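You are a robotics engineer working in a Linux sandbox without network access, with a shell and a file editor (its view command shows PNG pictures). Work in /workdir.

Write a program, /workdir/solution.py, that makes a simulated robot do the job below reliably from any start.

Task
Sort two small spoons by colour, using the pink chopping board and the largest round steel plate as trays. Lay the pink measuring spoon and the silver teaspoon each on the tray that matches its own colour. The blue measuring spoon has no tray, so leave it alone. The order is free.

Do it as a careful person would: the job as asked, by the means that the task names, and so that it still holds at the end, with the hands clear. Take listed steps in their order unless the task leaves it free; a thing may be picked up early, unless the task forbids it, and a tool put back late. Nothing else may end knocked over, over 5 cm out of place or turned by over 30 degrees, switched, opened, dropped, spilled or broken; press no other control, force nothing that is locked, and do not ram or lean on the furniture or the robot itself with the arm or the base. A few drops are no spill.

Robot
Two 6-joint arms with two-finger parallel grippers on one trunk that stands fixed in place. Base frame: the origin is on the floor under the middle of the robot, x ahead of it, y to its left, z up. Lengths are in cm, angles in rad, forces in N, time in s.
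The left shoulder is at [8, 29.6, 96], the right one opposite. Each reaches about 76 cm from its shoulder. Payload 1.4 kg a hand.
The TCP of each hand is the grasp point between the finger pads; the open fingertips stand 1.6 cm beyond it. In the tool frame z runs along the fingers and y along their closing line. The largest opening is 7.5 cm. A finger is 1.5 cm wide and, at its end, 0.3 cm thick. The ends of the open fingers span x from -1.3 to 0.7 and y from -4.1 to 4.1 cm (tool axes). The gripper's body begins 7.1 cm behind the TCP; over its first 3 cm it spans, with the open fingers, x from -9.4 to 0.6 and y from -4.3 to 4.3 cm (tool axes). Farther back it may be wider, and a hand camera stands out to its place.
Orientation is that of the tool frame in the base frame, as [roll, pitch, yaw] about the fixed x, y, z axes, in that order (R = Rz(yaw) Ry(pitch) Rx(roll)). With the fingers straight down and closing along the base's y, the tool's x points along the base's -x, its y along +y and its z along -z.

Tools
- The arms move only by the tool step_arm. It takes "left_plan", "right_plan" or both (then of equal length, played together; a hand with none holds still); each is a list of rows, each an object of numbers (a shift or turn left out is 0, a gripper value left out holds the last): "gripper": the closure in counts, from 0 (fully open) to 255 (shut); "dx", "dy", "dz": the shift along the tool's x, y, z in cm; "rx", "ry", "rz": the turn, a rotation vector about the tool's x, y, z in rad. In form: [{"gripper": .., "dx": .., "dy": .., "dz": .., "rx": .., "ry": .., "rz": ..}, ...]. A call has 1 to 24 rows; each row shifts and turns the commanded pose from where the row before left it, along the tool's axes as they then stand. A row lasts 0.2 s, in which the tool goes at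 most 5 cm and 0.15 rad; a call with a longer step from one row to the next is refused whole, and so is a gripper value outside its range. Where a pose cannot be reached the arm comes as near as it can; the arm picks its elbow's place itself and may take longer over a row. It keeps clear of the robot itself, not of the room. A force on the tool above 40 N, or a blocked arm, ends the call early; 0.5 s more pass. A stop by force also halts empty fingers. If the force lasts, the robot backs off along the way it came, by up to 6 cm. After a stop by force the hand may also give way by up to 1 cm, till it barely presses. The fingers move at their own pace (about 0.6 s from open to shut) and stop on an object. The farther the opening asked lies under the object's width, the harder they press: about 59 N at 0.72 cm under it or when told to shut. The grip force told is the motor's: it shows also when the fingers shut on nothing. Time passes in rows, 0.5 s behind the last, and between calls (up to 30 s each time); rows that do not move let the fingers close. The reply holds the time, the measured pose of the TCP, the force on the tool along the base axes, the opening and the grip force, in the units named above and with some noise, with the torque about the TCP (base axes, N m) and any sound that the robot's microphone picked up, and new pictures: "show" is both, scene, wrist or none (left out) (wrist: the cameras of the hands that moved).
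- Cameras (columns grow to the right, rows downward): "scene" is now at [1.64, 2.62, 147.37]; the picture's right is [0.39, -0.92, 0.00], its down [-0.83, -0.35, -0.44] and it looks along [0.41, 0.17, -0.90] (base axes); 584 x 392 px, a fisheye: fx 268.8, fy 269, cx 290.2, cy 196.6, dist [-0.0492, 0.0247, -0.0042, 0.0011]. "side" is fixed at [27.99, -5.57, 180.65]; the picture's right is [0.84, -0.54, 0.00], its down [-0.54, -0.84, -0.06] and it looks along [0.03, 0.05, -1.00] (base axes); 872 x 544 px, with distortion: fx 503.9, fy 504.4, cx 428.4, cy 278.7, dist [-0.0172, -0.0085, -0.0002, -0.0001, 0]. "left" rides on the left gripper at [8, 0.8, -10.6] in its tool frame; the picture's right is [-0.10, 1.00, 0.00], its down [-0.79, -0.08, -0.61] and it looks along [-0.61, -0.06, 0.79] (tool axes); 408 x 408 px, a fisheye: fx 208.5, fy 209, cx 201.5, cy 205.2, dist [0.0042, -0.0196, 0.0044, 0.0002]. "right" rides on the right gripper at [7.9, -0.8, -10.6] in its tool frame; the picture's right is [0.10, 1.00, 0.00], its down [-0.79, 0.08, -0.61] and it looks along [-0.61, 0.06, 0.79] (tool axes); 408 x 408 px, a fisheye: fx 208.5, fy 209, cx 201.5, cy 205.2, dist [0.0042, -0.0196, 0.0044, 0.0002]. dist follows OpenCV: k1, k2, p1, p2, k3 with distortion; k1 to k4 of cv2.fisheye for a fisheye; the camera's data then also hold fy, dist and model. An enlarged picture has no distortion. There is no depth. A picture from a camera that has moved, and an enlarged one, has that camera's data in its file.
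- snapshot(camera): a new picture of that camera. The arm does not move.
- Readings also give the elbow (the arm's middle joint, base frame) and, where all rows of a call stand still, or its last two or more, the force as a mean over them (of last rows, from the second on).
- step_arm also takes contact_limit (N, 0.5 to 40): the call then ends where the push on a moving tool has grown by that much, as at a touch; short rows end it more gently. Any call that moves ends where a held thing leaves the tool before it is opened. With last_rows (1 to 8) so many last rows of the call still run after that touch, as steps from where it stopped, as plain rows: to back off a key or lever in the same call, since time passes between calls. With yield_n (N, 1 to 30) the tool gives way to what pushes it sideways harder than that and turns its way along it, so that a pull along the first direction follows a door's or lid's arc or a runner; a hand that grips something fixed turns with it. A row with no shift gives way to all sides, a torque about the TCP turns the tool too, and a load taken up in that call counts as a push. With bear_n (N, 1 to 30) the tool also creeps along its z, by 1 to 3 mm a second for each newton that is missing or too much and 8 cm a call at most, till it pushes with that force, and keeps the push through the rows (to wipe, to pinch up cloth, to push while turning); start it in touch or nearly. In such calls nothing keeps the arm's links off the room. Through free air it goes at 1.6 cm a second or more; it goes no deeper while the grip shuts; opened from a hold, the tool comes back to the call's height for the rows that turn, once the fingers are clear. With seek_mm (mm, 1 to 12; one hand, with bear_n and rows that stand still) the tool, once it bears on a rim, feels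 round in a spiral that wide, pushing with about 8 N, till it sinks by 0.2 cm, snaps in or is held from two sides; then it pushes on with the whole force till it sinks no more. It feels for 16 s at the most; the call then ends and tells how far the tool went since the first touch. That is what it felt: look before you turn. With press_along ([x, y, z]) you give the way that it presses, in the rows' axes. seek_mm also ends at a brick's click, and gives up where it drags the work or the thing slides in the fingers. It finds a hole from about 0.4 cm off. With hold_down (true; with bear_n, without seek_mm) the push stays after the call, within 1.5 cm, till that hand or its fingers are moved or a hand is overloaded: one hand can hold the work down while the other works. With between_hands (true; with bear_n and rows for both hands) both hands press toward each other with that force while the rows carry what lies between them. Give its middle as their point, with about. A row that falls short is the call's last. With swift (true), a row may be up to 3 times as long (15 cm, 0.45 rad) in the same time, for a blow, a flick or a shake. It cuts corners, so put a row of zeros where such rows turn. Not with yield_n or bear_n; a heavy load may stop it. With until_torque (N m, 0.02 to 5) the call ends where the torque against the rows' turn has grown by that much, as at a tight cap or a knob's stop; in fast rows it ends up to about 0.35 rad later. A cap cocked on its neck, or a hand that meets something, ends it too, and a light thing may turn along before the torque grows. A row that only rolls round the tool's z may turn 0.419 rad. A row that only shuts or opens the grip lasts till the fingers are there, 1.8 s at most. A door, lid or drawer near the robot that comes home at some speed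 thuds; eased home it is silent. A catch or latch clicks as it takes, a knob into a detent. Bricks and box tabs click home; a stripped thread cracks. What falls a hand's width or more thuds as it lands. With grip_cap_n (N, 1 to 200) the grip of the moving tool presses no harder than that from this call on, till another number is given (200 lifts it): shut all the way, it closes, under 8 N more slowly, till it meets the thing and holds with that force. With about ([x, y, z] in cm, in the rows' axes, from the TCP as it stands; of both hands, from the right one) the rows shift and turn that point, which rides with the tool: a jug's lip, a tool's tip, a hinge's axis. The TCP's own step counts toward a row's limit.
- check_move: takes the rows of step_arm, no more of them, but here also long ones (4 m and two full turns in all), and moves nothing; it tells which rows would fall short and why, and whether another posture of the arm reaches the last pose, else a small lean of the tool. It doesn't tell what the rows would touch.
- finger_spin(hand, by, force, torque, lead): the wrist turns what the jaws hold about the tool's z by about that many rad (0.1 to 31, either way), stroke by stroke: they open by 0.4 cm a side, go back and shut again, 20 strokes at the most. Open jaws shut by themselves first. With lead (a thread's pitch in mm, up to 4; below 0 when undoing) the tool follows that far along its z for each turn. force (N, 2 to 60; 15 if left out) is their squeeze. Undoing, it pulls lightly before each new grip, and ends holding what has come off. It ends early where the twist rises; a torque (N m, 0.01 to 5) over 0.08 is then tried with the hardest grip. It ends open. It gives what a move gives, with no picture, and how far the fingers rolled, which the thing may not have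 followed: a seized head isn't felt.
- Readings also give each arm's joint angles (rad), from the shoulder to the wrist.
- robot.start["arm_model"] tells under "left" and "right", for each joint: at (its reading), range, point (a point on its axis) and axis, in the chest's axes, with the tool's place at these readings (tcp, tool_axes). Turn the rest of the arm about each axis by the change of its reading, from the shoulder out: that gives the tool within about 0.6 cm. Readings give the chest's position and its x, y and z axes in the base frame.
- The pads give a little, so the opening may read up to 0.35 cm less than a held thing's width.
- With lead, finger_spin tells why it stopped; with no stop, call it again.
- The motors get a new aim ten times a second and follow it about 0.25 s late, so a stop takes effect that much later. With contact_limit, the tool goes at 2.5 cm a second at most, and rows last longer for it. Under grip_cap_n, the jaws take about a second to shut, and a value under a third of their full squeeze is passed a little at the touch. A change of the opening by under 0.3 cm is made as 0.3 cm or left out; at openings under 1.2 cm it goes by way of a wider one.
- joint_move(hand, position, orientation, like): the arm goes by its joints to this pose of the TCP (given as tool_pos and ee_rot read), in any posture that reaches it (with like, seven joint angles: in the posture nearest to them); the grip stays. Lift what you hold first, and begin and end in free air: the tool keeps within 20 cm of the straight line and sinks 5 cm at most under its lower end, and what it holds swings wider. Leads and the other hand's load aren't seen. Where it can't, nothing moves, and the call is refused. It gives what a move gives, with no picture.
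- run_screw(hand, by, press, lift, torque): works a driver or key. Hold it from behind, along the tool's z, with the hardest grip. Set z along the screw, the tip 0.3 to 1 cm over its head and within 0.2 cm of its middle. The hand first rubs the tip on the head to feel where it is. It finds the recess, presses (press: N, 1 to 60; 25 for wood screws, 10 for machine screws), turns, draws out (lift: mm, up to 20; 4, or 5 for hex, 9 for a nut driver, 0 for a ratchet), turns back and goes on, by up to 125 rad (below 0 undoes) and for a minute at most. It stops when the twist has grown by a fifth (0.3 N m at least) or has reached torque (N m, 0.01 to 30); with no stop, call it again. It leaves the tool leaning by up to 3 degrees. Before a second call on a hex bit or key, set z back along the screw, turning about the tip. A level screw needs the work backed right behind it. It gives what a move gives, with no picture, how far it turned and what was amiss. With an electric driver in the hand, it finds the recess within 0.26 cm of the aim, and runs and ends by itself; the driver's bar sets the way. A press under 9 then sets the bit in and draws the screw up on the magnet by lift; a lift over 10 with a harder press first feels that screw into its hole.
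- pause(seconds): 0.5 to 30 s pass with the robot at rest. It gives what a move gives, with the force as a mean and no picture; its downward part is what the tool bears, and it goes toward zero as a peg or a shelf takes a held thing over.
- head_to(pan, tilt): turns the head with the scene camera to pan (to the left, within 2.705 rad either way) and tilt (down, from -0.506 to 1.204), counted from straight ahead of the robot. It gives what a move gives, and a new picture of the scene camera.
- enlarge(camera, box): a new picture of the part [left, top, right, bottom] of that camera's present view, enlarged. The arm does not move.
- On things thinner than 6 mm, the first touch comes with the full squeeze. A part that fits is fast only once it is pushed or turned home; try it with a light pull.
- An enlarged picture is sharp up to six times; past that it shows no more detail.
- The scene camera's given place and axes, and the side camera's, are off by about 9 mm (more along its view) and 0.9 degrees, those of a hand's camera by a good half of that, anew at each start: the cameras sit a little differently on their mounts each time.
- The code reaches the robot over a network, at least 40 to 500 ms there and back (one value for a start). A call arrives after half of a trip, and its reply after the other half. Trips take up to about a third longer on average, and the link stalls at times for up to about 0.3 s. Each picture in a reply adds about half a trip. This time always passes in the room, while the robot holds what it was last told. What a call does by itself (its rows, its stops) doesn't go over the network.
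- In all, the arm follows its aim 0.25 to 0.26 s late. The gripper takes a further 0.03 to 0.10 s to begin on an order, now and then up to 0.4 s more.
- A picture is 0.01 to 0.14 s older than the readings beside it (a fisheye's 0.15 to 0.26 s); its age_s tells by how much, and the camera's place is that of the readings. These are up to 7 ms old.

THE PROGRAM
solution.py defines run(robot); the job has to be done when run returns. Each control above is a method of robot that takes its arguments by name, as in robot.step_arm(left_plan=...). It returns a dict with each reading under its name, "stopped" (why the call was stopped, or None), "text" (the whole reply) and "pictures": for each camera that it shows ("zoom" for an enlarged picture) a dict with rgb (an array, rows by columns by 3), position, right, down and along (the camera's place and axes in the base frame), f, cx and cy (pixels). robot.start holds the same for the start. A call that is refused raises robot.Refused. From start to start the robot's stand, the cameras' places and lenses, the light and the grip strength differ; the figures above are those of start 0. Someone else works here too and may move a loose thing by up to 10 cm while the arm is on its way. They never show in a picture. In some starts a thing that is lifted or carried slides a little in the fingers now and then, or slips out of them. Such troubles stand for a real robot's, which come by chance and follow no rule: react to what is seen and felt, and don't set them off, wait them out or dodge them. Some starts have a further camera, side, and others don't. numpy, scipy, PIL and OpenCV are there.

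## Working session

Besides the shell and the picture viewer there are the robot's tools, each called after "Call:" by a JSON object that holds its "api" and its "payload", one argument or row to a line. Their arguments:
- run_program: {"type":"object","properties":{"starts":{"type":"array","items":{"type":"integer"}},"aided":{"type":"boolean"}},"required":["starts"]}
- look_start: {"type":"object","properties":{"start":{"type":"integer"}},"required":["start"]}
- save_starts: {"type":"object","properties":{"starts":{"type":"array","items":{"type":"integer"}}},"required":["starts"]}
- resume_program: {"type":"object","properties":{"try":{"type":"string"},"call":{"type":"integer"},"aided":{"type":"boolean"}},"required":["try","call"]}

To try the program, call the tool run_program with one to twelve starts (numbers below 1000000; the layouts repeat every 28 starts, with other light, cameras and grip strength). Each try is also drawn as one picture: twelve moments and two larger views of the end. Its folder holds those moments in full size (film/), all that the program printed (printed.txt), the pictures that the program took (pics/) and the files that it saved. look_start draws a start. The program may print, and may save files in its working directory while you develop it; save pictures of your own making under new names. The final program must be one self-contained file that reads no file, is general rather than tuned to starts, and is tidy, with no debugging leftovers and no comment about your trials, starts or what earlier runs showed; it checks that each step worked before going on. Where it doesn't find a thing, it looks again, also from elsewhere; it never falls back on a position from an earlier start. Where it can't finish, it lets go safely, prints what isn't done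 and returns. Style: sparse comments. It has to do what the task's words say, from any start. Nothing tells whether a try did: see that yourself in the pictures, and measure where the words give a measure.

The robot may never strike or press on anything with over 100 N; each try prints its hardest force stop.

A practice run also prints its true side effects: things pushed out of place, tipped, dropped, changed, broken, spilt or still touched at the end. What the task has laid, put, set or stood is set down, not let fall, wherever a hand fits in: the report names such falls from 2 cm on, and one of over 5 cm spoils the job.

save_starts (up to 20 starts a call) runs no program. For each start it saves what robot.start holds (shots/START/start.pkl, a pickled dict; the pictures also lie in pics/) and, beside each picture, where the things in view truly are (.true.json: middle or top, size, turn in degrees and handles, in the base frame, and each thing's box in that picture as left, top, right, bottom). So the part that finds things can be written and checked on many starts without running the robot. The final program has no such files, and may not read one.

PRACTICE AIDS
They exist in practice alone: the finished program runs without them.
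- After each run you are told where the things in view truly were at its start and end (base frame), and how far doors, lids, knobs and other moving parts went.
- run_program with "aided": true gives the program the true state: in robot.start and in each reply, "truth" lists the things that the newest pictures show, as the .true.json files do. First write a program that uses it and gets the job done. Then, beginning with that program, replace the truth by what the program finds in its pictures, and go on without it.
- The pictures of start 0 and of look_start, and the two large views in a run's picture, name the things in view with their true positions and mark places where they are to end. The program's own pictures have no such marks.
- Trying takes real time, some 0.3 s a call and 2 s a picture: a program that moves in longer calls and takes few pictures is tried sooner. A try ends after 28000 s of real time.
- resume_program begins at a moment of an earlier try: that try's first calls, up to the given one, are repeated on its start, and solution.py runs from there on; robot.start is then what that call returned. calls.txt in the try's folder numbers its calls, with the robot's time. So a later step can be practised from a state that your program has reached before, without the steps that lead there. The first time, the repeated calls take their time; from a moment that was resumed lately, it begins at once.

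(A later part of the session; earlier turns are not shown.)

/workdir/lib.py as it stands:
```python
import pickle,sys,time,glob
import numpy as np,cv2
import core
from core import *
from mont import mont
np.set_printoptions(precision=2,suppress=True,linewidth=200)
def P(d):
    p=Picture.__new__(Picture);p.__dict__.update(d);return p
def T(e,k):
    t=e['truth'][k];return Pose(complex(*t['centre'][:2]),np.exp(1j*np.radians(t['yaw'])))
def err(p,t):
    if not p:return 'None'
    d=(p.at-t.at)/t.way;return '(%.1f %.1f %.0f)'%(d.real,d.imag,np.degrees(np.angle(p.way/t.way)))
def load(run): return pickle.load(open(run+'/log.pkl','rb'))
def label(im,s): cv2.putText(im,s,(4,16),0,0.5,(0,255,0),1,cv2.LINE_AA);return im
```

```bash
cd /workdir && wc -l core.py && cat core.py
```

```text
947 core.py
"""Lays the pink measuring spoon on the pink board and the teaspoon on the large steel plate.

Lengths are in cm. Places and directions on the counter are complex numbers, x + iy.
"""
from collections import namedtuple
from itertools import product

import cv2
import numpy as np
from scipy import ndimage
from scipy.optimize import least_squares
from scipy.spatial.transform import Rotation

Shape = namedtuple("Shape", "name tray length bowl handle rise widest_grip")
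Pose = namedtuple("Pose", "at way")
Hold = namedtuple("Hold", "shape pose taken_at way lean")

PINK = Shape("pink measuring spoon", "board", 13.5, (2.0, 2.0), (0.65, 0.45), 1.4, 1.5)
TEA = Shape("teaspoon", "plate", 14.0, (2.2, 1.45), (0.45, 0.25), 1.2, 0.9)
SPOONS = (TEA, PINK)

# How much each layer of a picture speaks for a spoon, by region of its shape.
CUES = {
    TEA.name: {
        "lines": {"sides": 1.7, "behind": -0.3, "bowl": 0.5, "lip": 1.1},
        "detail": {"beside": -1.6},
        "speckle": {"tail": 0.8, "behind": -0.7, "bowl": 0.5, "lip": 0.8, "around": -0.9},
        "pink": {"sides": -1.2, "bowl": -0.5},
        "board": {"core": -0.6, "beside": 0.55, "bowl": -1.1},
        "hidden": {"around": 0.75},
    },
    PINK.name: {
        "lines": {"sides": 0.6, "lip": 0.5},
        "speckle": {"tail": 0.5},
        "pink": {"core": 1.5, "beside": -1.0, "behind": -0.9, "bowl": 1.2, "around": -0.5},
        "hidden": {"around": 0.75},
    },
}
FOUND, TRACKED = 2.55, 2.25
ALL_WAYS = np.exp(2j * np.pi * np.arange(60) / 60)

BOARD_HALF = (11.0, 17.5)
PLATE_RADIUS, PLATE_FLOOR_RADIUS, PLATE_RIM = 12.4, 10.4, 2.4
FLOOR = {"board": 1.2, "plate": 0.4, "counter": 0.0}

TIP = np.array([0.7, 0.0, 1.6])
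UP = np.array([0.0, 0.0, 1.0])
FINGER = (
    [[0.7, 0, 1.6], [0.7, 0.15, 1.6], [-0.9, 0, 1.6], [0.7, 0.68, -0.3], [-1.7, 0, -0.3]],
    [[0.7, 0, -0.3], [0.7, 0.68, -0.3], [-1.7, 0, -0.3], [0.7, 2.7, -6], [0.7, 0, -7], [-4.5, 0, -7]],
)
WIDE, NARROW = 3.4, 2.3
EMPTY_GAP = 0.08
GRIP_FORCE = 30
CARRY_HEIGHT = PLATE_RIM + 2.1
TRIES = 8
LEAST_BEND, EASY_BEND = 0.45, 0.8
LEANS = np.radians(np.arange(18, 39, 2))


class Trouble(Exception):
    pass


# Geometry

def turn(vector):
    return cv2.Rodrigues(np.asarray(vector, float))[0]


def turn_of(matrix):
    return Rotation.from_matrix(matrix).as_rotvec()


def point(at, z):
    at = np.asarray(at)
    return np.stack([at.real, at.imag, np.zeros(at.shape) + z], -1)


def flat(points):
    return points[..., 0] + 1j * points[..., 1]


def hand_frame(way, lean):
    """Fingers down, closing across `way` and leaning toward it."""
    return turn([0, 0, np.angle(way)]) @ turn([0, -lean, 0]) @ np.diag([-1.0, 1.0, -1.0])


def heading(frame):
    return -flat(frame[:, 0]) / abs(flat(frame[:, 0]))


def board_inset(board, at):
    local = (at - board.at) / board.way
    dx, dy = np.abs(local.real) - BOARD_HALF[0] + 1, np.abs(local.imag) - BOARD_HALF[1] + 1
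    return 1 - np.hypot(np.maximum(dx, 0), np.maximum(dy, 0)) - np.minimum(np.maximum(dx, dy), 0)


def inset(tray, pose, at):
    """How far places lie inside the level part of a tray."""
    return board_inset(pose, at) if tray == "board" else PLATE_FLOOR_RADIUS - np.abs(at - pose.at)


def outline(shape):
    """Points and outward normals along the handle and round the bowl, the bowl toward +x."""
    a, b = shape.bowl
    along = np.linspace(0.3 - shape.length / 2, shape.length / 2 - 2 * a - 0.6, 14)
    half = np.linspace(*shape.handle, 14)
    angle = np.linspace(-2.5, 2.5, 18)
    normal = b * np.cos(angle) + 1j * a * np.sin(angle)
    handle = np.r_[along + 1j * half, along - 1j * half], np.repeat([1j, -1j], 14)
    bowl = shape.length / 2 - a + a * np.cos(angle) + 1j * b * np.sin(angle), normal / np.abs(normal)
    return handle, bowl


def rim_of(shape):
    return np.concatenate([part[0] for part in outline(shape)])


# Pictures

class Picture:
    def __init__(self, data):
        self.rgb = data["rgb"]
        self.position = np.array(data["position"], float)
        self.axes = np.array([data["right"], data["down"], data["along"]], float)
        self.focal = np.array([data["f"], data.get("fy", data["f"])])
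        self.centre = np.array([data["cx"], data["cy"]])
        self.fisheye = np.r_[np.ravel(data["dist"])[::-1], 1] if data.get("model") == "fisheye" else None
        self.clear = np.ones(self.rgb.shape[:2], np.uint8)
        if self.fisheye is not None:
            rows, columns = np.indices(self.clear.shape)
            self.clear[np.hypot(columns - self.centre[0], rows - self.centre[1]) > 1.02 * self.focal[0]] = 0

    def project(self, points):
        v = (points - self.position) @ self.axes.T
        if self.fisheye is None:
            scale = 1 / np.maximum(v[..., 2], 1e-3)
        else:
            radius = np.hypot(v[..., 0], v[..., 1]) + 1e-9
            angle = np.minimum(np.arctan2(radius, v[..., 2]), 1.5)
            scale = angle * np.polyval(self.fisheye, angle ** 2) / radius
        return v[..., :2] * scale[..., None] * self.focal + self.centre

    def rays(self, pixels):
        v = (pixels - self.centre) / self.focal
        radius = np.hypot(v[..., 0], v[..., 1]) + 1e-9
        angle = np.arctan(radius)
        if self.fisheye is not None:
            for _ in range(6):
                angle = radius / np.polyval(self.fisheye, angle ** 2)
        return np.c_[v * (np.sin(angle) / radius)[:, None], np.cos(angle)] @ self.axes

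    def tilt(self, pivot, vector):
        rotation = turn(vector)
        self.position = pivot + rotation @ (self.position - pivot)
        self.axes = self.axes @ rotation.T


def on_level(origin, rays, z):
    return flat(origin + rays * ((origin[2] - z) / np.maximum(-rays[:, 2], 0.05))[:, None])


def redness(rgb):
    rgb = rgb.astype(np.float32)
    return (rgb[..., 0] - rgb[..., 1]) / (rgb[..., 0] + rgb[..., 1] + 40)


def blueing(rgb):
    """Hue among the reds: about 0 for red, 1 for magenta."""
    rgb = rgb.astype(np.float32)
    return (rgb[..., 2] - rgb[..., 1]) / np.maximum(rgb[..., 0] - rgb[..., 1], 10)


def ramp(value, low, high):
    return np.clip((value - low) / (high - low), 0, 1).astype(np.float32)


class TopView:
    """A picture redrawn as seen from straight above the level z."""
    CELL = 0.1

    def __init__(self, picture, middle, half, z):
        steps = np.arange(-half, half, self.CELL)
        self.corner = middle - half * (1 + 1j)
        self.places = middle + steps + 1j * steps[:, None]
        self.pixels = picture.project(point(self.places, z)).astype(np.float32)
        self.rgb = cv2.remap(picture.rgb, self.pixels, None, cv2.INTER_LINEAR, borderMode=cv2.BORDER_REPLICATE)
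        self.seen = self.redraw(picture.clear).astype(np.float32)
        self.depth = picture.position[2] - z
        self.sharpness = 1 / (1 + (np.abs(self.places - flat(picture.position)) / self.depth) ** 2)

    def redraw(self, layer):
        return cv2.remap(layer, self.pixels, None, cv2.INTER_LINEAR)

    def edges(self, blur):
        """Edge strength (0 to 1) and twice the normal's angle, as one complex number."""
        logs = cv2.GaussianBlur(np.log(self.rgb.astype(np.float32) + 40), None, 0.8)
        slope = (cv2.Sobel(logs, -1, 1, 0) + 1j * cv2.Sobel(logs, -1, 0, 1)) / 8
        edge = (slope ** 2).mean(2) / ((np.abs(slope) ** 2).mean(2) + 0.025 ** 2)
        return ndimage.gaussian_filter(edge * cv2.erode(self.seen, None), blur / self.CELL)

    def sample(self, layer, at):
        cells = (at - self.corner) / self.CELL
        return ndimage.map_coordinates(layer, [cells.imag, cells.real], order=1)

    def peaks(self, terms, ways, count, prior):
        """The best poses of a stencil, given as (layer, points, weights); complex layers hold edges."""
        best = way_of = None
        for way in ways:
            total = 0
            for layer, points, weights in terms:
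                cells = np.round(points * way / (2 * self.CELL))
                size = int(np.abs(cells).max()) + 1
                kernel = np.zeros((2 * size + 1,) * 2, complex)
                np.add.at(kernel, (cells.imag.astype(int) + size, cells.real.astype(int) + size), weights)
                pairs = [(layer, kernel.real)]
                if np.iscomplexobj(layer):
                    kernel *= way ** 2
                    pairs = [(layer.real, kernel.real), (layer.imag, kernel.imag)]
                for values, part in pairs:
                    total = total + cv2.filter2D(values[::2, ::2].astype(np.float32), -1, part,
                                                 borderType=cv2.BORDER_CONSTANT)
            if best is None:
                best, way_of = total, np.full(total.shape, way, complex)
            way_of[total > best] = way
            best = np.maximum(best, total)
        best = best + prior(self.places[::2, ::2])
        rows, columns = np.nonzero(best == ndimage.maximum_filter(best, 9))
        order = np.argsort(-best[rows, columns])[:count]
        return [(Pose(self.corner + 2 * self.CELL * (c + 1j * r), way_of[r, c]), best[r, c])
                for r, c in zip(rows[order], columns[order])]


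# Finding the trays

def board_colour(picture):
    """Masks of what has the board's colour and of what is much darker; glare and spoons are in neither."""
    rgb = cv2.GaussianBlur(picture.rgb, None, 0.8)
    red = (redness(rgb) > 0.26) & (blueing(rgb) > 0) & (blueing(rgb) < 0.36) & (picture.clear > 0)
    bright = ndimage.binary_opening(red & (rgb[..., 0] > 100), iterations=2)
    level = np.median(rgb[bright, 0]) if bright.any() else 255
    board = ndimage.binary_opening(red & (rgb[..., 0] > 0.62 * level), iterations=2)
    return board, (rgb[..., 0] < 0.55 * level) & (picture.clear > 0)


def board_blob(picture):
    labels, _ = ndimage.label(board_colour(picture)[0])
    return labels == 1 + np.argmax(np.bincount(labels.ravel(), minlength=2)[1:])


def board_hue(picture):
    return float(np.median(blueing(picture.rgb)[board_blob(picture)]))


def board_rays(picture):
    """Lines of sight to where the board meets the darker counter."""
    blob = ndimage.binary_fill_holes(board_blob(picture))
    edge = blob & ~ndimage.binary_erosion(blob) & ndimage.binary_erosion(picture.clear, iterations=3)
    edge &= ndimage.binary_dilation(board_colour(picture)[1], iterations=len(blob) // 120)
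    pixels = np.argwhere(edge)[:, ::-1].astype(float)
    return picture.rays(pixels[::1 + len(pixels) // 250]) if len(pixels) > 60 else None


def fit_board(picture, rays, guess, z, pivot, slack):
    """Fits the board's pose and, within `slack`, the height of its top and the camera's tilt about `pivot`."""
    if rays is None:
        return None
    depth = picture.position[2] - z

    def misses(x):
        rotation = turn([x[4], x[5], 0])
        origin = pivot + rotation @ (picture.position - pivot)
        at = on_level(origin, rays @ rotation.T, z + x[3])
        board = Pose(guess.at + x[0] + 1j * x[1], guess.way * np.exp(1j * x[2]))
        return board, at, board_inset(board, at) * depth / np.linalg.norm(point(at, z + x[3]) - origin, axis=1)

    x, limits = np.zeros(6), np.r_[8, 8, 0.4, slack]
    for scale in (1.0, 0.4, 0.15):
        x = least_squares(lambda x: np.r_[scale * np.arctan(misses(x)[2] / scale), 0.1 * x / limits], x,
                          bounds=(-limits, limits), x_scale=limits, max_nfev=25).x
    board, at, miss = misses(x)
    local = (at[np.abs(miss) < 0.35] - board.at) / board.way
    sides = np.argmax(np.array([local.real, local.imag, -local.real, -local.imag]).T / np.tile(BOARD_HALF, 2), 1)
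    if len(sides) < 0.6 * len(rays) or np.bincount(sides, minlength=4).min() < 4:
        return None
    return board, z + x[3], np.r_[x[4:], 0]


def find_whole_board(picture):
    """The board's pose and the height of its top, which follows from its size."""
    rays = board_rays(picture)
    if rays is None:
        return None
    unit = on_level(picture.position, rays, picture.position[2] - 1) - flat(picture.position)
    middle, sides, angle = cv2.minAreaRect(point(100 * unit, 0)[:, :2].astype(np.float32))
    depth = 200 * np.sqrt(np.prod(BOARD_HALF) / max(np.prod(sides), 1))
    way = np.exp(1j * np.radians(angle)) * (1 if sides[0] < sides[1] else 1j)
    guess = Pose(flat(picture.position) + complex(*middle) * depth / 100, way)
    fit = fit_board(picture, rays, guess, picture.position[2] - depth, picture.position, [10, 1e-4, 1e-4])
    return fit and fit[:2]


def find_board(picture, near, z):
    """The pose, close to `near`, at which the board covers most of its colour and least of the dark."""
    view = TopView(picture, near.at, 33, z)
    red, dark = (view.redraw(mask.astype(np.float32)) * view.sharpness for mask in board_colour(picture))
    area = (np.arange(-10.9, 11, 0.2) + 1j * np.arange(-17.4, 17.5, 0.2)[:, None]).ravel()
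    ways = near.way * np.exp(1j * np.radians(np.arange(-24, 25, 3)))
    board, score = view.peaks([(red - dark, area, 1.0)], ways, 1, lambda at: -np.abs(at - near.at) / 100)[0]
    covered = view.sample(view.sharpness * view.seen, board.at + board.way * area).sum()
    return board if score > 0.55 * covered > 0 and abs(board.at - near.at) < 13 else None


def find_plate(picture, near, reach, counter):
    """The circle of the rim; seen from close by, its size is allowed for an error in the camera's height."""
    view = TopView(picture, near, reach + PLATE_RADIUS + 1, counter + PLATE_RIM)
    edges, colour, foot = view.edges(0.2), np.abs(redness(view.rgb)), flat(picture.position)
    normals = np.exp(2j * np.pi * np.arange(90) / 90)
    fits = []
    for error in np.arange(-1.2, 1.3, 0.4):
        scale = 1 + error / (picture.position[2] - counter - PLATE_RIM)
        radii = scale * PLATE_RADIUS + np.array([-0.6, -0.3, 0.0])
        stencil = (edges, np.outer(radii, normals).ravel(), np.tile(normals ** 2, 3) / 270)
        for plate, score in view.peaks([stencil], [1], 3, lambda at: -np.abs(at - near) / 1000):
            seen = view.sample(view.seen, plate.at + radii[-1] * normals).mean()
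            if score > 0.4 * max(seen, 0.45) and np.median(view.sample(colour, plate.at + 6 * normals)) < 0.15:
                fits.append((score - 0.03 * abs(error), Pose(foot + (plate.at - foot) / scale, 1)))
    return max(fits, key=lambda fit: fit[0])[1] if fits else None


# Finding the spoons

def spoon_layers(view, picture, hue):
    """Fine detail tells steel from its soft reflections: it runs in lines on the handle and speckles the bowl."""
    rgb = picture.rgb.astype(np.float32)
    fine = view.redraw(cv2.GaussianBlur(rgb, None, 0.6) - cv2.GaussianBlur(rgb, None, 1.5))
    slope = (cv2.Sobel(fine, -1, 1, 0) + 1j * cv2.Sobel(fine, -1, 0, 1)) / 8
    energy = ndimage.gaussian_filter((np.abs(slope) ** 2).mean(2), 1)
    seen = view.seen * (view.sharpness > 0.13)
    open_view = seen * view.redraw(cv2.erode(picture.clear, np.ones((5, 5), np.uint8)))
    grain = np.percentile(np.append(energy[open_view > 0], 0), 30)
< truncated lines 345-647 >
...eturn
        raise Trouble("the hand camera could not be calibrated on the board")

    def see_tray(self, picture, tray):
        if tray == "board":
            pose = find_board(picture, self.trays[tray], self.counter + FLOOR[tray])
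        else:
            pose = find_plate(picture, self.trays[tray].at, 13, self.counter)
        if pose:
            self.trays[tray] = pose
        return bool(pose)

    def see_trays(self, picture, near):
        for tray in self.trays:
            if inset(tray, self.trays[tray], near) > -7:
                self.see_tray(picture, tray)

    def track(self, picture, shape, reach):
        expected = self.spoons[shape]
        ways = expected.way * np.exp(1j * np.radians(np.arange(-16, 17, 4)))
        spoon, score = find_spoon(picture, shape, self.hue, expected.at, reach, ways, self.floor,
                                  lambda at: -0.06 * np.maximum(np.abs(at - expected.at) - 3, 0))
        if score < TRACKED:
            raise Trouble(f"the {shape.name} is not where it was seen")
        self.spoons[shape] = spoon
        return spoon

    def search(self, shape):
        """Looks for a spoon with the hand camera: where it last was, then over both trays."""
        board, plate = self.trays["board"], self.trays["plate"]
        places = [self.spoons[shape].at] if shape in self.spoons else []
        self.arm.open_to(7.0)
        for at in places + [plate.at, (plate.at + board.at) / 2, board.at - 8j * board.way, board.at + 8j * board.way]:
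            for swing in (0, -0.7):
                way = self.arm.outward(at) * np.exp(1j * swing)
                self.travel(at - 3 * way, self.counter + 9, way, LEANS[0])
                picture = self.hand_picture()
                self.see_trays(picture, at)
                spoon, score = find_spoon(picture, shape, self.hue, at, 9, ALL_WAYS, self.floor,
                                          lambda at: self.prior(shape, at))
                if score > FOUND:
                    self.spoons[shape] = spoon
                    return True
        return False

    # Moving

    def frame(self, way, lean):
        return turn(-self.tilt) @ hand_frame(way, lean)

    def choose(self, options):
        """The cheapest (cost, at, way, lean, ...) in reach; a stretched arm moves unsteadily and costs extra."""
        best, least = None, np.inf
        for cost, at, way, lean, *rest in sorted(options, key=lambda option: option[0])[:1500]:
            if cost >= least:
                break
            bend = min(self.arm.bend(point(at, self.counter + z), self.frame(way, lean)) for z in (4.5, -1))
            cost += 15 * max(EASY_BEND - bend, 0)
            if bend and cost < least:
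                best, least = (at, way, lean, *rest), cost
        return best

    def travel(self, at, z, way, lean):
        """Takes the empty hand to a place above the things, leaning farther or stopping short where it must."""
        if abs(at - flat(self.arm.tip)) > 1.5:
            self.arm.rise(self.counter + CARRY_HEIGHT)
        for short in np.arange(0, 12, 1.5):
            tip = point(at - short * self.arm.outward(at), z)
            for more in np.radians([0, 3, 6, 9]):
                if self.arm.bend(tip, self.frame(way, lean + more)):
                    if not self.arm.move(tip, self.frame(way, lean + more)):
                        raise Trouble("the arm was stopped on its way")
                    return
        raise Trouble("a place is out of reach")

    def others(self, shape):
        """The outline of the other spoon."""
        return np.concatenate([[np.inf]] + [spoon.at + spoon.way * rim_of(other)
                                            for other, spoon in self.spoons.items() if other is not shape])

    def grasp_cost(self, shape, at, way, opening):
        """Rates what the fingers sweep as they shut; they must keep off the plate's wall, which moves the plate."""
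        sweep = at + way * (np.array([[-0.6], [0.5], [1.6]]) + 1j * np.linspace(-1, 1, 9) * (opening / 2 + 0.4)).ravel()
        radius = np.abs(sweep - self.trays["plate"].at)
        room = np.maximum(PLATE_FLOOR_RADIUS - radius, radius - PLATE_RADIUS - 0.3).min()
        on_edge = np.mean(np.abs(board_inset(self.trays["board"], sweep)) < 0.5)
        on_other = np.mean(np.abs(sweep[:, None] - self.others(shape)).min(1) < 0.6)
        return np.inf if room < 0 else 4 * max(1.2 - room, 0) + 4 * on_edge + 25 * on_other + 1.5 * (opening < WIDE)

    def plan_grasp(self, shape):
        """A place on the handle, and the hand's direction, lean and opening."""
        spoon, options = self.spoons[shape], []
        for along, way, opening in product(np.arange(-5.5, 1.6, 0.5), (spoon.way, -spoon.way), (WIDE, NARROW)):
            at = spoon.at + along * spoon.way - 0.4 * way
            swing = np.angle(self.arm.outward(at) / way)
            if abs(swing) > 1.9:
                continue
            for askew in np.unique(np.clip(swing, [0, -0.25], [0, 0.25])):
                hand = way * np.exp(1j * askew)
                cost = (self.grasp_cost(shape, at, hand, opening) + abs(along + 0.5) + 10 * abs(askew) + abs(swing)
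                        + abs(hand - heading(self.arm.frame)) / 2)
                options += [(cost + 12 * (lean - LEANS[0]), at, hand, lean, opening) for lean in LEANS]
        grasp = self.choose(options)
        if not grasp:
            raise Trouble(f"the fingers cannot get at the {shape.name}")
        return grasp

    def approach(self, shape):
        """Comes down over the handle in stages, planning anew wherever the spoon is not as last seen."""
        low = False
        for _ in range(8):
            expected = self.spoons[shape]
            at, way, lean, opening = self.plan_grasp(shape)
            self.arm.open_to(opening)
            self.travel(at - (0 if low else 3) * way, self.floor(at) + (3 if low else 7.5), way, lean)
            picture = self.hand_picture()
            self.see_trays(picture, at)
            spoon = self.track(picture, shape, 9)
            grip = (at - expected.at) / expected.way
            if (low and abs(spoon.at - expected.at) < 2 and abs(spoon.way - expected.way) < 0.15
                    and self.grasp_cost(shape, spoon.at + grip * spoon.way, way, opening) < np.inf):
                return at, way, lean, grip
            low = abs(spoon.at - expected.at) < 4
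        raise Trouble(f"the {shape.name} did not stay in place")

    def pick(self, shape):
        """Closes in on the handle by sight, feels for the surface and grips."""
        def miss():
            return (flat(arm.tip) - self.spoons[shape].at - grip * self.spoons[shape].way) / way

        arm = self.arm
        at, way, lean, grip = self.approach(shape)
        for _ in range(4):
            error = miss()
            if abs(error.real) < 1.2 and abs(error.imag) < 0.4:
                break
            if not arm.shift(point(-way * (0.7 * error.real * (abs(error.real) > 1.2) + 1j * error.imag), 0), 0.6):
                raise Trouble("the arm was stopped on its way")
            self.track(self.hand_picture(), shape, 3)
        if not arm.touch_down(self.floor(at)):
            raise Trouble("no surface was felt under the fingers")
        if abs(arm.tip[2] - self.floor(at)) < 1.5 and self.is_level(at):
            self.counter += arm.tip[2] - self.floor(at)
        self.track(self.hand_picture(), shape, 3)
        if abs(miss().real) > 2.5 or abs(miss().imag) > 1:
            raise Trouble(f"the fingers missed the {shape.name}")
        arm.shut()
        if not EMPTY_GAP < arm.gap < shape.widest_grip:
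            self.let_go()
            raise Trouble(f"the fingers did not shut on the handle of the {shape.name}")
        spoon = self.spoons[shape]
        held = Pose(((spoon.at - flat(arm.tip)) / way).real, np.sign((spoon.way / way).real))
        self.hold = Hold(shape, held, flat(arm.tip), way, lean)

    def plan_spot(self):
        """A place for the fingertips and the hand's direction that lay the held spoon on a free part of its tray."""
        shape, held, _, way, lean = self.hold
        tray = self.trays[shape.tray]
        steps = np.arange(-12, 12.1, 1.0)
        middles = tray.at + (steps + 1j * steps[:, None]).ravel()
        options = []
        for swing in np.radians([0, -15, 15, -30, 30, -50, 50, -75, 75]):
            new_way = way * np.exp(1j * swing)
            rim = middles[:, None] + new_way * held.way * rim_of(shape)[::3]
            margin = inset(shape.tray, tray, rim).min(1)
            room = np.abs(rim[..., None] - self.others(shape)[::3]).min((1, 2))
            cost = (0.3 * np.abs(middles - tray.at) + 3 * np.maximum(3 - margin, 0) + 2 * abs(swing)
                    + np.maximum(6 - room, 0) + 20 * (room < 1.5))
            options += [(cost[i], middles[i] - new_way * held.at, new_way, lean) for i in np.flatnonzero(margin > 0.5)]
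        spot = self.choose(options)
        if not spot:
            raise Trouble(f"no free place on the {shape.tray} is in reach")
        return spot[:2]

    def held_pose(self):
        way = heading(self.arm.frame)
        return Pose(flat(self.arm.tip) + way * self.hold.pose.at, way * self.hold.pose.way)

    def let_go(self):
        if self.hold:
            self.spoons[self.hold.shape], self.hold = self.held_pose(), None
        self.arm.open_to(self.arm.gap + 1.0)
        self.arm.open_to(max(self.arm.gap, NARROW))
        self.arm.rise(self.counter + CARRY_HEIGHT)

    def check_hold(self, moved=True):
        if not moved:
            self.arm.play([{}] * 3)
        if self.arm.gap < EMPTY_GAP:
            name = self.hold.shape.name
            self.let_go()
            raise Trouble(f"the {name} slipped out of the fingers")
        if not moved:
            raise Trouble("a move with a spoon in hand did not end as planned")

    def crossing(self, start, end):
        """Waypoints that take a spoon end first over the plate's rim; sideways it could fall in behind the rim."""
        arm, plate, z = self.arm, self.trays["plate"], self.counter + CARRY_HEIGHT
        path = np.linspace(start, end, 40)
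        path = path[np.abs(np.abs(path - plate.at) - PLATE_RADIUS) < 5]
        if len(path) == 0 or abs(path[-1] - path[0]) < 3:
            return []
        across = (path.mean() - plate.at) / abs(path.mean() - plate.at)
        ways = [(abs(askew), sign * across * np.exp(1j * askew)) for sign in (1, -1) for askew in np.arange(-4, 5) / 5]
        for _, way in sorted(ways, key=lambda item: 4 * item[0] ** 2 + abs(np.angle(item[1] / arm.outward(start)))):
            if all(arm.bend(point(at, z), self.frame(way, self.hold.lean)) for at in path[[0, -1]]):
                return [(path[0], way), (path[-1], way)]
        return []

    def carry(self, end, end_way):
        """Carries the spoon just high enough to clear the plate's rim."""
        arm, z = self.arm, self.counter + CARRY_HEIGHT
        self.check_hold(arm.rise(z))
        for at, way in self.crossing(flat(arm.aim[0]), end) + [(end, end_way)]:
            start, frame = flat(arm.aim[0]), arm.aim[1]
            spin = arm.spin_to(self.frame(way, self.hold.lean))
            count = int(max(abs(at - start) / 4, np.linalg.norm(spin) / 0.4)) + 1
            for part in np.arange(1, count + 1) / count:
                sag = z - arm.tip[2]
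                height = arm.aim[0][2] + np.clip(0.7 * sag, -0.6, 0.8) * (abs(sag) > 0.3)
                self.check_hold(arm.move(point(start + part * (at - start), height), frame @ turn(part * spin), 1.5))

    def place(self):
        """Sets the held spoon down; the tray is checked by sight before lowering and before letting go."""
        tray = self.hold.shape.tray
        at, way = self.plan_spot()
        lowered = False
        for _ in range(8):
            if lowered:
                self.check_hold(self.arm.touch_down(self.floor(at)))
            else:
                self.carry(at, way)
            picture, expected = self.hand_picture(), self.trays[tray]
            self.check_hold()
            if not self.see_tray(picture, tray) and not lowered:
                raise Trouble(f"the {tray} is not where it was seen")
            if abs(self.trays[tray].at - expected.at) > 2:
                at, way = self.plan_spot()
                lowered = False
            elif lowered:
                return self.let_go()
            else:
                lowered = True
        raise Trouble(f"the {tray} did not stay in place")

    def withdraw(self):
        """Puts a spoon that is still held back where it was taken from, and takes the hand away."""
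        arm = self.arm
        if self.hold:
            self.carry(self.hold.taken_at, self.hold.way)
            self.check_hold(arm.touch_down(self.floor(self.hold.taken_at)))
            self.let_go()
        if self.counter is not None and arm.tip[2] < self.counter + 8:
            arm.rise(self.counter + CARRY_HEIGHT)
            arm.shift(point(-3 * arm.outward(flat(arm.tip)), 6))
        arm.park()

    def inspect(self, tries):
        """Tells, for each spoon that either camera finds, whether it lies on its tray."""
        placed = self.survey()
        if self.hue is None and not all(placed.get(shape) for shape in SPOONS):
            self.calibrate()
        for shape in SPOONS:
            if shape not in placed and tries[shape] <= TRIES:
                if self.search(shape):
                    placed[shape] = self.is_placed(shape)
                else:
                    tries[shape] += 3
        return placed

    def sort(self):
        """Returns the spoons that are not seen on their trays at the end."""
        Arm(self.robot, "right").park()
        left, tries, last = list(SPOONS), dict.fromkeys(SPOONS, 0), SPOONS[0]
        for _ in range(2 * TRIES + 2):
            try:
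                self.withdraw()
                placed = self.inspect(tries)
                left = [shape for shape in SPOONS if not placed.get(shape)]
                if all(tries[shape] >= TRIES for shape in left):
                    break
                ready = [shape for shape in left if shape in placed and tries[shape] < TRIES]
                if ready:
                    # Where the spoons touch, the one handled last lies on top.
                    last = last if last in ready else ready[0]
                    tries[last] += 1
                    self.pick(last)
                    self.place()
            except (Trouble, self.robot.Refused) as trouble:
                print(f"Looking again: {trouble}.")
        try:
            self.withdraw()
        except (Trouble, self.robot.Refused) as trouble:
            print(f"Not done: the hand is not clear, as {trouble}.")
        return left


def run(robot):
    left = Job(robot).sort()
    for shape in left:
        print(f"Not done: the {shape.name} is not seen on the {shape.tray}.")
    if not left:
        print("Done: both spoons lie on their trays.")
```

```bash
cd /workdir && cat tail.py tail_drop.py tr.sh ev6.py; ls runs | tail -30
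```

```text
import pickle as _pk, copy as _cp, time as _tm
np.set_printoptions(precision=2, suppress=True, linewidth=200)
_LOG=[];_TH={};_T=[0.0];_OUT=[]
_KEY={('measuring spoon',13.5):'pink',('teaspoon',14.0):'tea',('chopping board',22.0):'board',('large steel plate',25.0):'plate',('measuring spoon',9.5):'blue'}
def _p(*a): _OUT.append('%6.1f '%_T[0]+' '.join(str(x) for x in a))
_print=print
def print(*a): _p('>>',*a); _print(*a)
def _f(p): return 'None' if not p else '(%.1f %.1f %.0f)'%(p.at.real,p.at.imag,np.degrees(np.angle(p.way)))
def _e(p,k):
    if not p or k not in _TH: return ''
    t=_TH[k];w=np.exp(1j*np.radians(t['yaw']));d=(p.at-complex(*t['centre'][:2]))/w
    return 'err(%.1f %.1f %.0f)'%(d.real,d.imag,np.degrees(np.angle(p.way/w)))
def _note(r):
    _T[0]=r.get('time_s',_T[0])
    if r.get('pictures'):
        for t in r.get('truth') or []:
            k=_KEY.get((t['name'],t.get('size',[0])[0]))
            if k:
                if k not in _TH or np.linalg.norm(np.array(_TH[k]['centre'])-t['centre'])>0.25: _p('      TRUTH',k,t['centre'],t['yaw'],t['tilt'],t['foot_top_z'])
                _TH[k]=t
class _Proxy:
    def __init__(s,r): s._r=r;s.start=r.start;s.Refused=r.Refused;s.n=0;_note(r.start)
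    def __getattr__(s,n):
        def f(**k):
            r=getattr(s._r,n)(**k);s.n+=1;_note(r)
            if n=='step_arm':
                h='left' if 'left_plan' in k else 'right'
                tip=np.array(r[h+'_tool_pos'])+Rotation.from_euler('xyz',r[h+'_ee_rot']).as_matrix()@TIP
                _p('   #%d'%s.n,h[0],len(k[h+'_plan']),tip,'F',r[h+'_force'],'gap',r[h+'_finger_gap'],r[h+'_grasp_force'],r['stopped'] or '',[(a,r[a]) for a in r if 'reach' in a or 'sound' in a or 'heard' in a] or '')
            return r
        return f
_LOWFS=find_spoon
def _wrap(name,rep):
    f=globals()[name]
    def g(*a,**k):
        t=_tm.time();o=f(*a,**k);rep(a,o,'%.1fs'%(_tm.time()-t));return o
    globals()[name]=g
def _pic(p): return dict(p.__dict__)
def _rs(a,o,t):
    k='pink' if a[1] is PINK else 'tea'
    _p('spoon' if len(a[5])>20 else 'track',k,'zoom' if a[0].fisheye is None else 'hand',_f(o[0]),'%.2f'%o[1],_e(o[0],k),t)
    J=_J[0]
    _LOG.append(dict(kind='spoon',t=_T[0],k=k,pic=_pic(a[0]),hue=a[2],near=a[3],reach=a[4],floor=a[6](a[3])-FLOOR[J.surface(a[3])],trays={n:tuple(v) for n,v in J.trays.items()},out=(tuple(o[0]) if o[0] else None,o[1]),truth=_cp.deepcopy(_TH),holding=bool(J.hold),last={n.name:tuple(v) for n,v in J.spoons.items()},tip=J.arm.tip))
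def _rp(a,o,t):
    _p('plate',_f(o),_e(o,'plate'),t)
    _LOG.append(dict(kind='plate',t=_T[0],pic=_pic(a[0]),near=a[1],reach=a[2],floor=a[3],out=o and tuple(o),truth=_cp.deepcopy(_TH),holding=bool(_J[0].hold)))
def _rb(a,o,t):
    _p('board',*((_f(o[0]),_e(o[0],'board'),'z %.2f'%o[1],np.degrees(o[2])) if o else (None,)),t)
    _LOG.append(dict(kind='board',t=_T[0],pic=_pic(a[0]),guess=tuple(a[2]),z=a[3],pivot=a[4],slack=a[5],out=o and (tuple(o[0]),o[1],o[2]),truth=_cp.deepcopy(_TH),holding=bool(_J[0].hold)))
def _rf(a,o,t):
    _p('board~',_f(o),_e(o,'board'),t)
    _LOG.append(dict(kind='board~',t=_T[0],pic=_pic(a[0]),near=tuple(a[1]),z=a[2],out=o and tuple(o),truth=_cp.deepcopy(_TH),holding=bool(_J[0].hold)))
_wrap('find_board',_rf);_wrap('find_spoon',_rs);_wrap('find_plate',_rp);_wrap('fit_board',_rb)
_wrap('mount_error',lambda a,o,t:_p('mount',o))
_J=[None]
def _meth(name):
    f=getattr(Job,name)
    def g(s,*a,**k):
        _J[0]=s;_p(name.upper(),*[x.name for x in a if isinstance(x,Shape)]);t=_tm.time();o=f(s,*a,**k)
        if name.startswith('plan'):_p('  plan',np.round(o[0],1),np.round(np.degrees(np.angle(o[1]))),np.degrees(o[2:3]),o[3:],'%.1fs'%(_tm.time()-t))
        if name=='crossing':_p('  cross',[(np.round(a,1),round(np.degrees(np.angle(w)))) for a,w in o])
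        return o
    setattr(Job,name,g)
for _n in('survey','calibrate','pick','place','plan_grasp','plan_spot','let_go','withdraw','carry','search','crossing'):_meth(_n)
_run=run
def run(robot):
    try: _run(_Proxy(robot))
    finally:
        open('trace.txt','w').write('\n'.join(_OUT)+'\n')
        _pk.dump(_LOG,open('log.pkl','wb'))

_RNG=np.random.default_rng(int(_tm.time()*1000)%100000)
_DROP=[None];_N={TEA:2,PINK:2}
_MV=Arm.move
def _move(a,tip,frame=None,step=3.0):
    s=_J[0]
    if s and s.hold and _DROP[0] and step==1.5:
        r0,r1=(abs(flat(p)-s.trays['plate'].at) for p in (a.aim[0],tip))
        if (r0-_DROP[0])*(r1-_DROP[0])<0:
            f=(r0-_DROP[0])/(r0-r1);_DROP[0]=None
            _MV(a,a.aim[0]+f*(tip-a.aim[0]),a.aim[1]@turn(f*turn_of(a.aim[1].T@frame)),step)
            _p('DROP',s.hold.shape.name,'r %.1f'%abs(flat(a.tip)-s.trays['plate'].at))
            a.open_to(1.9);s.let_go();raise Trouble('dropped')
    return _MV(a,tip,frame,step)
Arm.move=_move
_PL=Job.place
def _place(s):
    sh=s.hold.shape;r=abs(flat(s.arm.tip)-s.trays['plate'].at);_DROP[0]=None
    if _N[sh]:
        _N[sh]-=1;_DROP[0]=_RNG.uniform(4,min(r,18)) if sh is TEA else _RNG.uniform(r,max(r,19))
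    try:_PL(s)
    finally:_DROP[0]=None
Job.place=_place
#!/bin/bash
# compact trace: run from to
awk -v a=${2:-0} -v b=${3:-9999} '$1>=a && $1<=b' runs/$1/trace.txt | grep -vE "board \(|PLAN_|WITHDRAW|SURVEY|TRUTH blue" | cut -c1-${4:-130}
from lib import *
from ev2 import setup
from multiprocessing import Pool
HID=set(open('hidden.txt').read().split())
def track(p,sh,hue,x,reach,fl):
    return find_spoon(p,sh,hue,x.at,reach,x.way*np.exp(1j*np.radians(np.arange(-16,17,4))),fl,lambda at:-0.06*np.maximum(np.abs(at-x.at)-3,0))
def one(f):
    R=[];rng=np.random.default_rng(0)
    for i,e in enumerate(pickle.load(open(f,'rb'))):
        p,sh,fl,prior=setup(e);t=T(e,e['k']);zoom=p.fisheye is None
        if 'views/%s_%s_%s_%03d.pkl'%(e['k'],'z' if zoom else 'h',f[5:-4],i) in HID or abs(t.at-e['near'])>28:continue
        if 'p' in MODE and e['k']!='pink' or 't' in MODE and e['k']!='tea':continue
        o=Pose(*e['out'][0]);t0=time.time();F=[];lat=np.nan
        if zoom:
            if 'h' in MODE:continue
            c,s=find_spoon(p,sh,e['hue'],e['near'],30,ALL_WAYS,fl,lambda at:3*prior(at));g='zoom';dt=time.time()-t0
        else:
            if abs(flat(e['tip'])-t.at)>7 or 'z' in MODE:continue
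            h=e['tip'][2]-fl(t.at);reach=9 if h>2 else 3;g='high' if h>5 else 'low' if h>1.5 else 'down'
            base=o.at if abs(o.at-t.at)<3.5 else t.at
            x=Pose(base+(1.5 if h>5 else .6)*complex(*rng.normal(size=2)),t.way*np.exp(0.04j*rng.normal()))
            c,s=track(p,sh,e['hue'],x,reach,fl);dt=time.time()-t0
            tip=flat(e['tip'])
            if e['out'][1]>0.62 and e['out'][1]<1.3 and abs(o.at-t.at)<3.5: lat=((tip-c.at)/c.way).imag-((tip-o.at)/o.way).imag
            if 'f' in MODE:
              for off in (-10j,10j,9):
                c2,s2=track(p,sh,e['hue'],Pose(t.at+off*t.way*(1.3 if reach>5 else .7),t.way),reach,fl)
                d=(c2.at-t.at)/t.way
                if abs(d.imag)>2.5 or abs(d.real)>4:F.append((s2,err(c2,t)))
        R.append((f[5:-4],round(e['t']),e['k'],g,s,(c.at-t.at)/t.way,np.degrees(np.angle(c.way/t.way)),max(F,default=(-1,'')),lat,dt))
    return R
MODE=sys.argv[1]
import os
if os.environ.get('PK'):CUES[PINK.name]=eval(os.environ['PK'])
if __name__=='__main__':
    with Pool(2) as pool:R=sum(pool.map(one,sorted(glob.glob('data/%s*.pkl'%(sys.argv[2] if len(sys.argv)>2 else ''))),1),[])
    G={}
    for r in R:
        G.setdefault(r[2:4],[]).append((r[4],r[5].real,r[5].imag,r[6],r[7][0],r[8],r[9]))
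        if r[4]<(FOUND if r[3]=='zoom' else TRACKED+.1) or r[7][0]>TRACKED or abs(r[6])>10 or abs(r[5].real)>3 or abs(r[8])>0.3:print(r[0],r[1],r[2:4],'%.2f'%r[4],np.round(r[5],1),round(r[6]),'lat %.2f'%r[8],'false %.2f'%r[7][0],r[7][1])
    for g,v in sorted(G.items()):
        v=np.array(v);print(g,len(v),'score',np.percentile(v[:,0],[0,5,50]),'along',np.percentile(v[:,1],[0,5,50,95,100]),'deg',np.percentile(v[:,3],[0,50,100]),'false',np.percentile(v[:,4],[90,100]),'lat',np.nanpercentile(v[:,5],[0,50,100]),'%.1fs'%v[:,6].mean())
010_start18
010_start19
010_start20
010_start21
011_start17
011_start21
011_start22
011_start23
011_start24
011_start25
011_start26
011_start27
012_start14
012_start28
012_start29
012_start30
012_start31
012_start32
012_start33
012_start34
013_start14
013_start17
013_start23
013_start25
013_start28
013_start29
013_start31
013_start32
013_start33
013_start34
```

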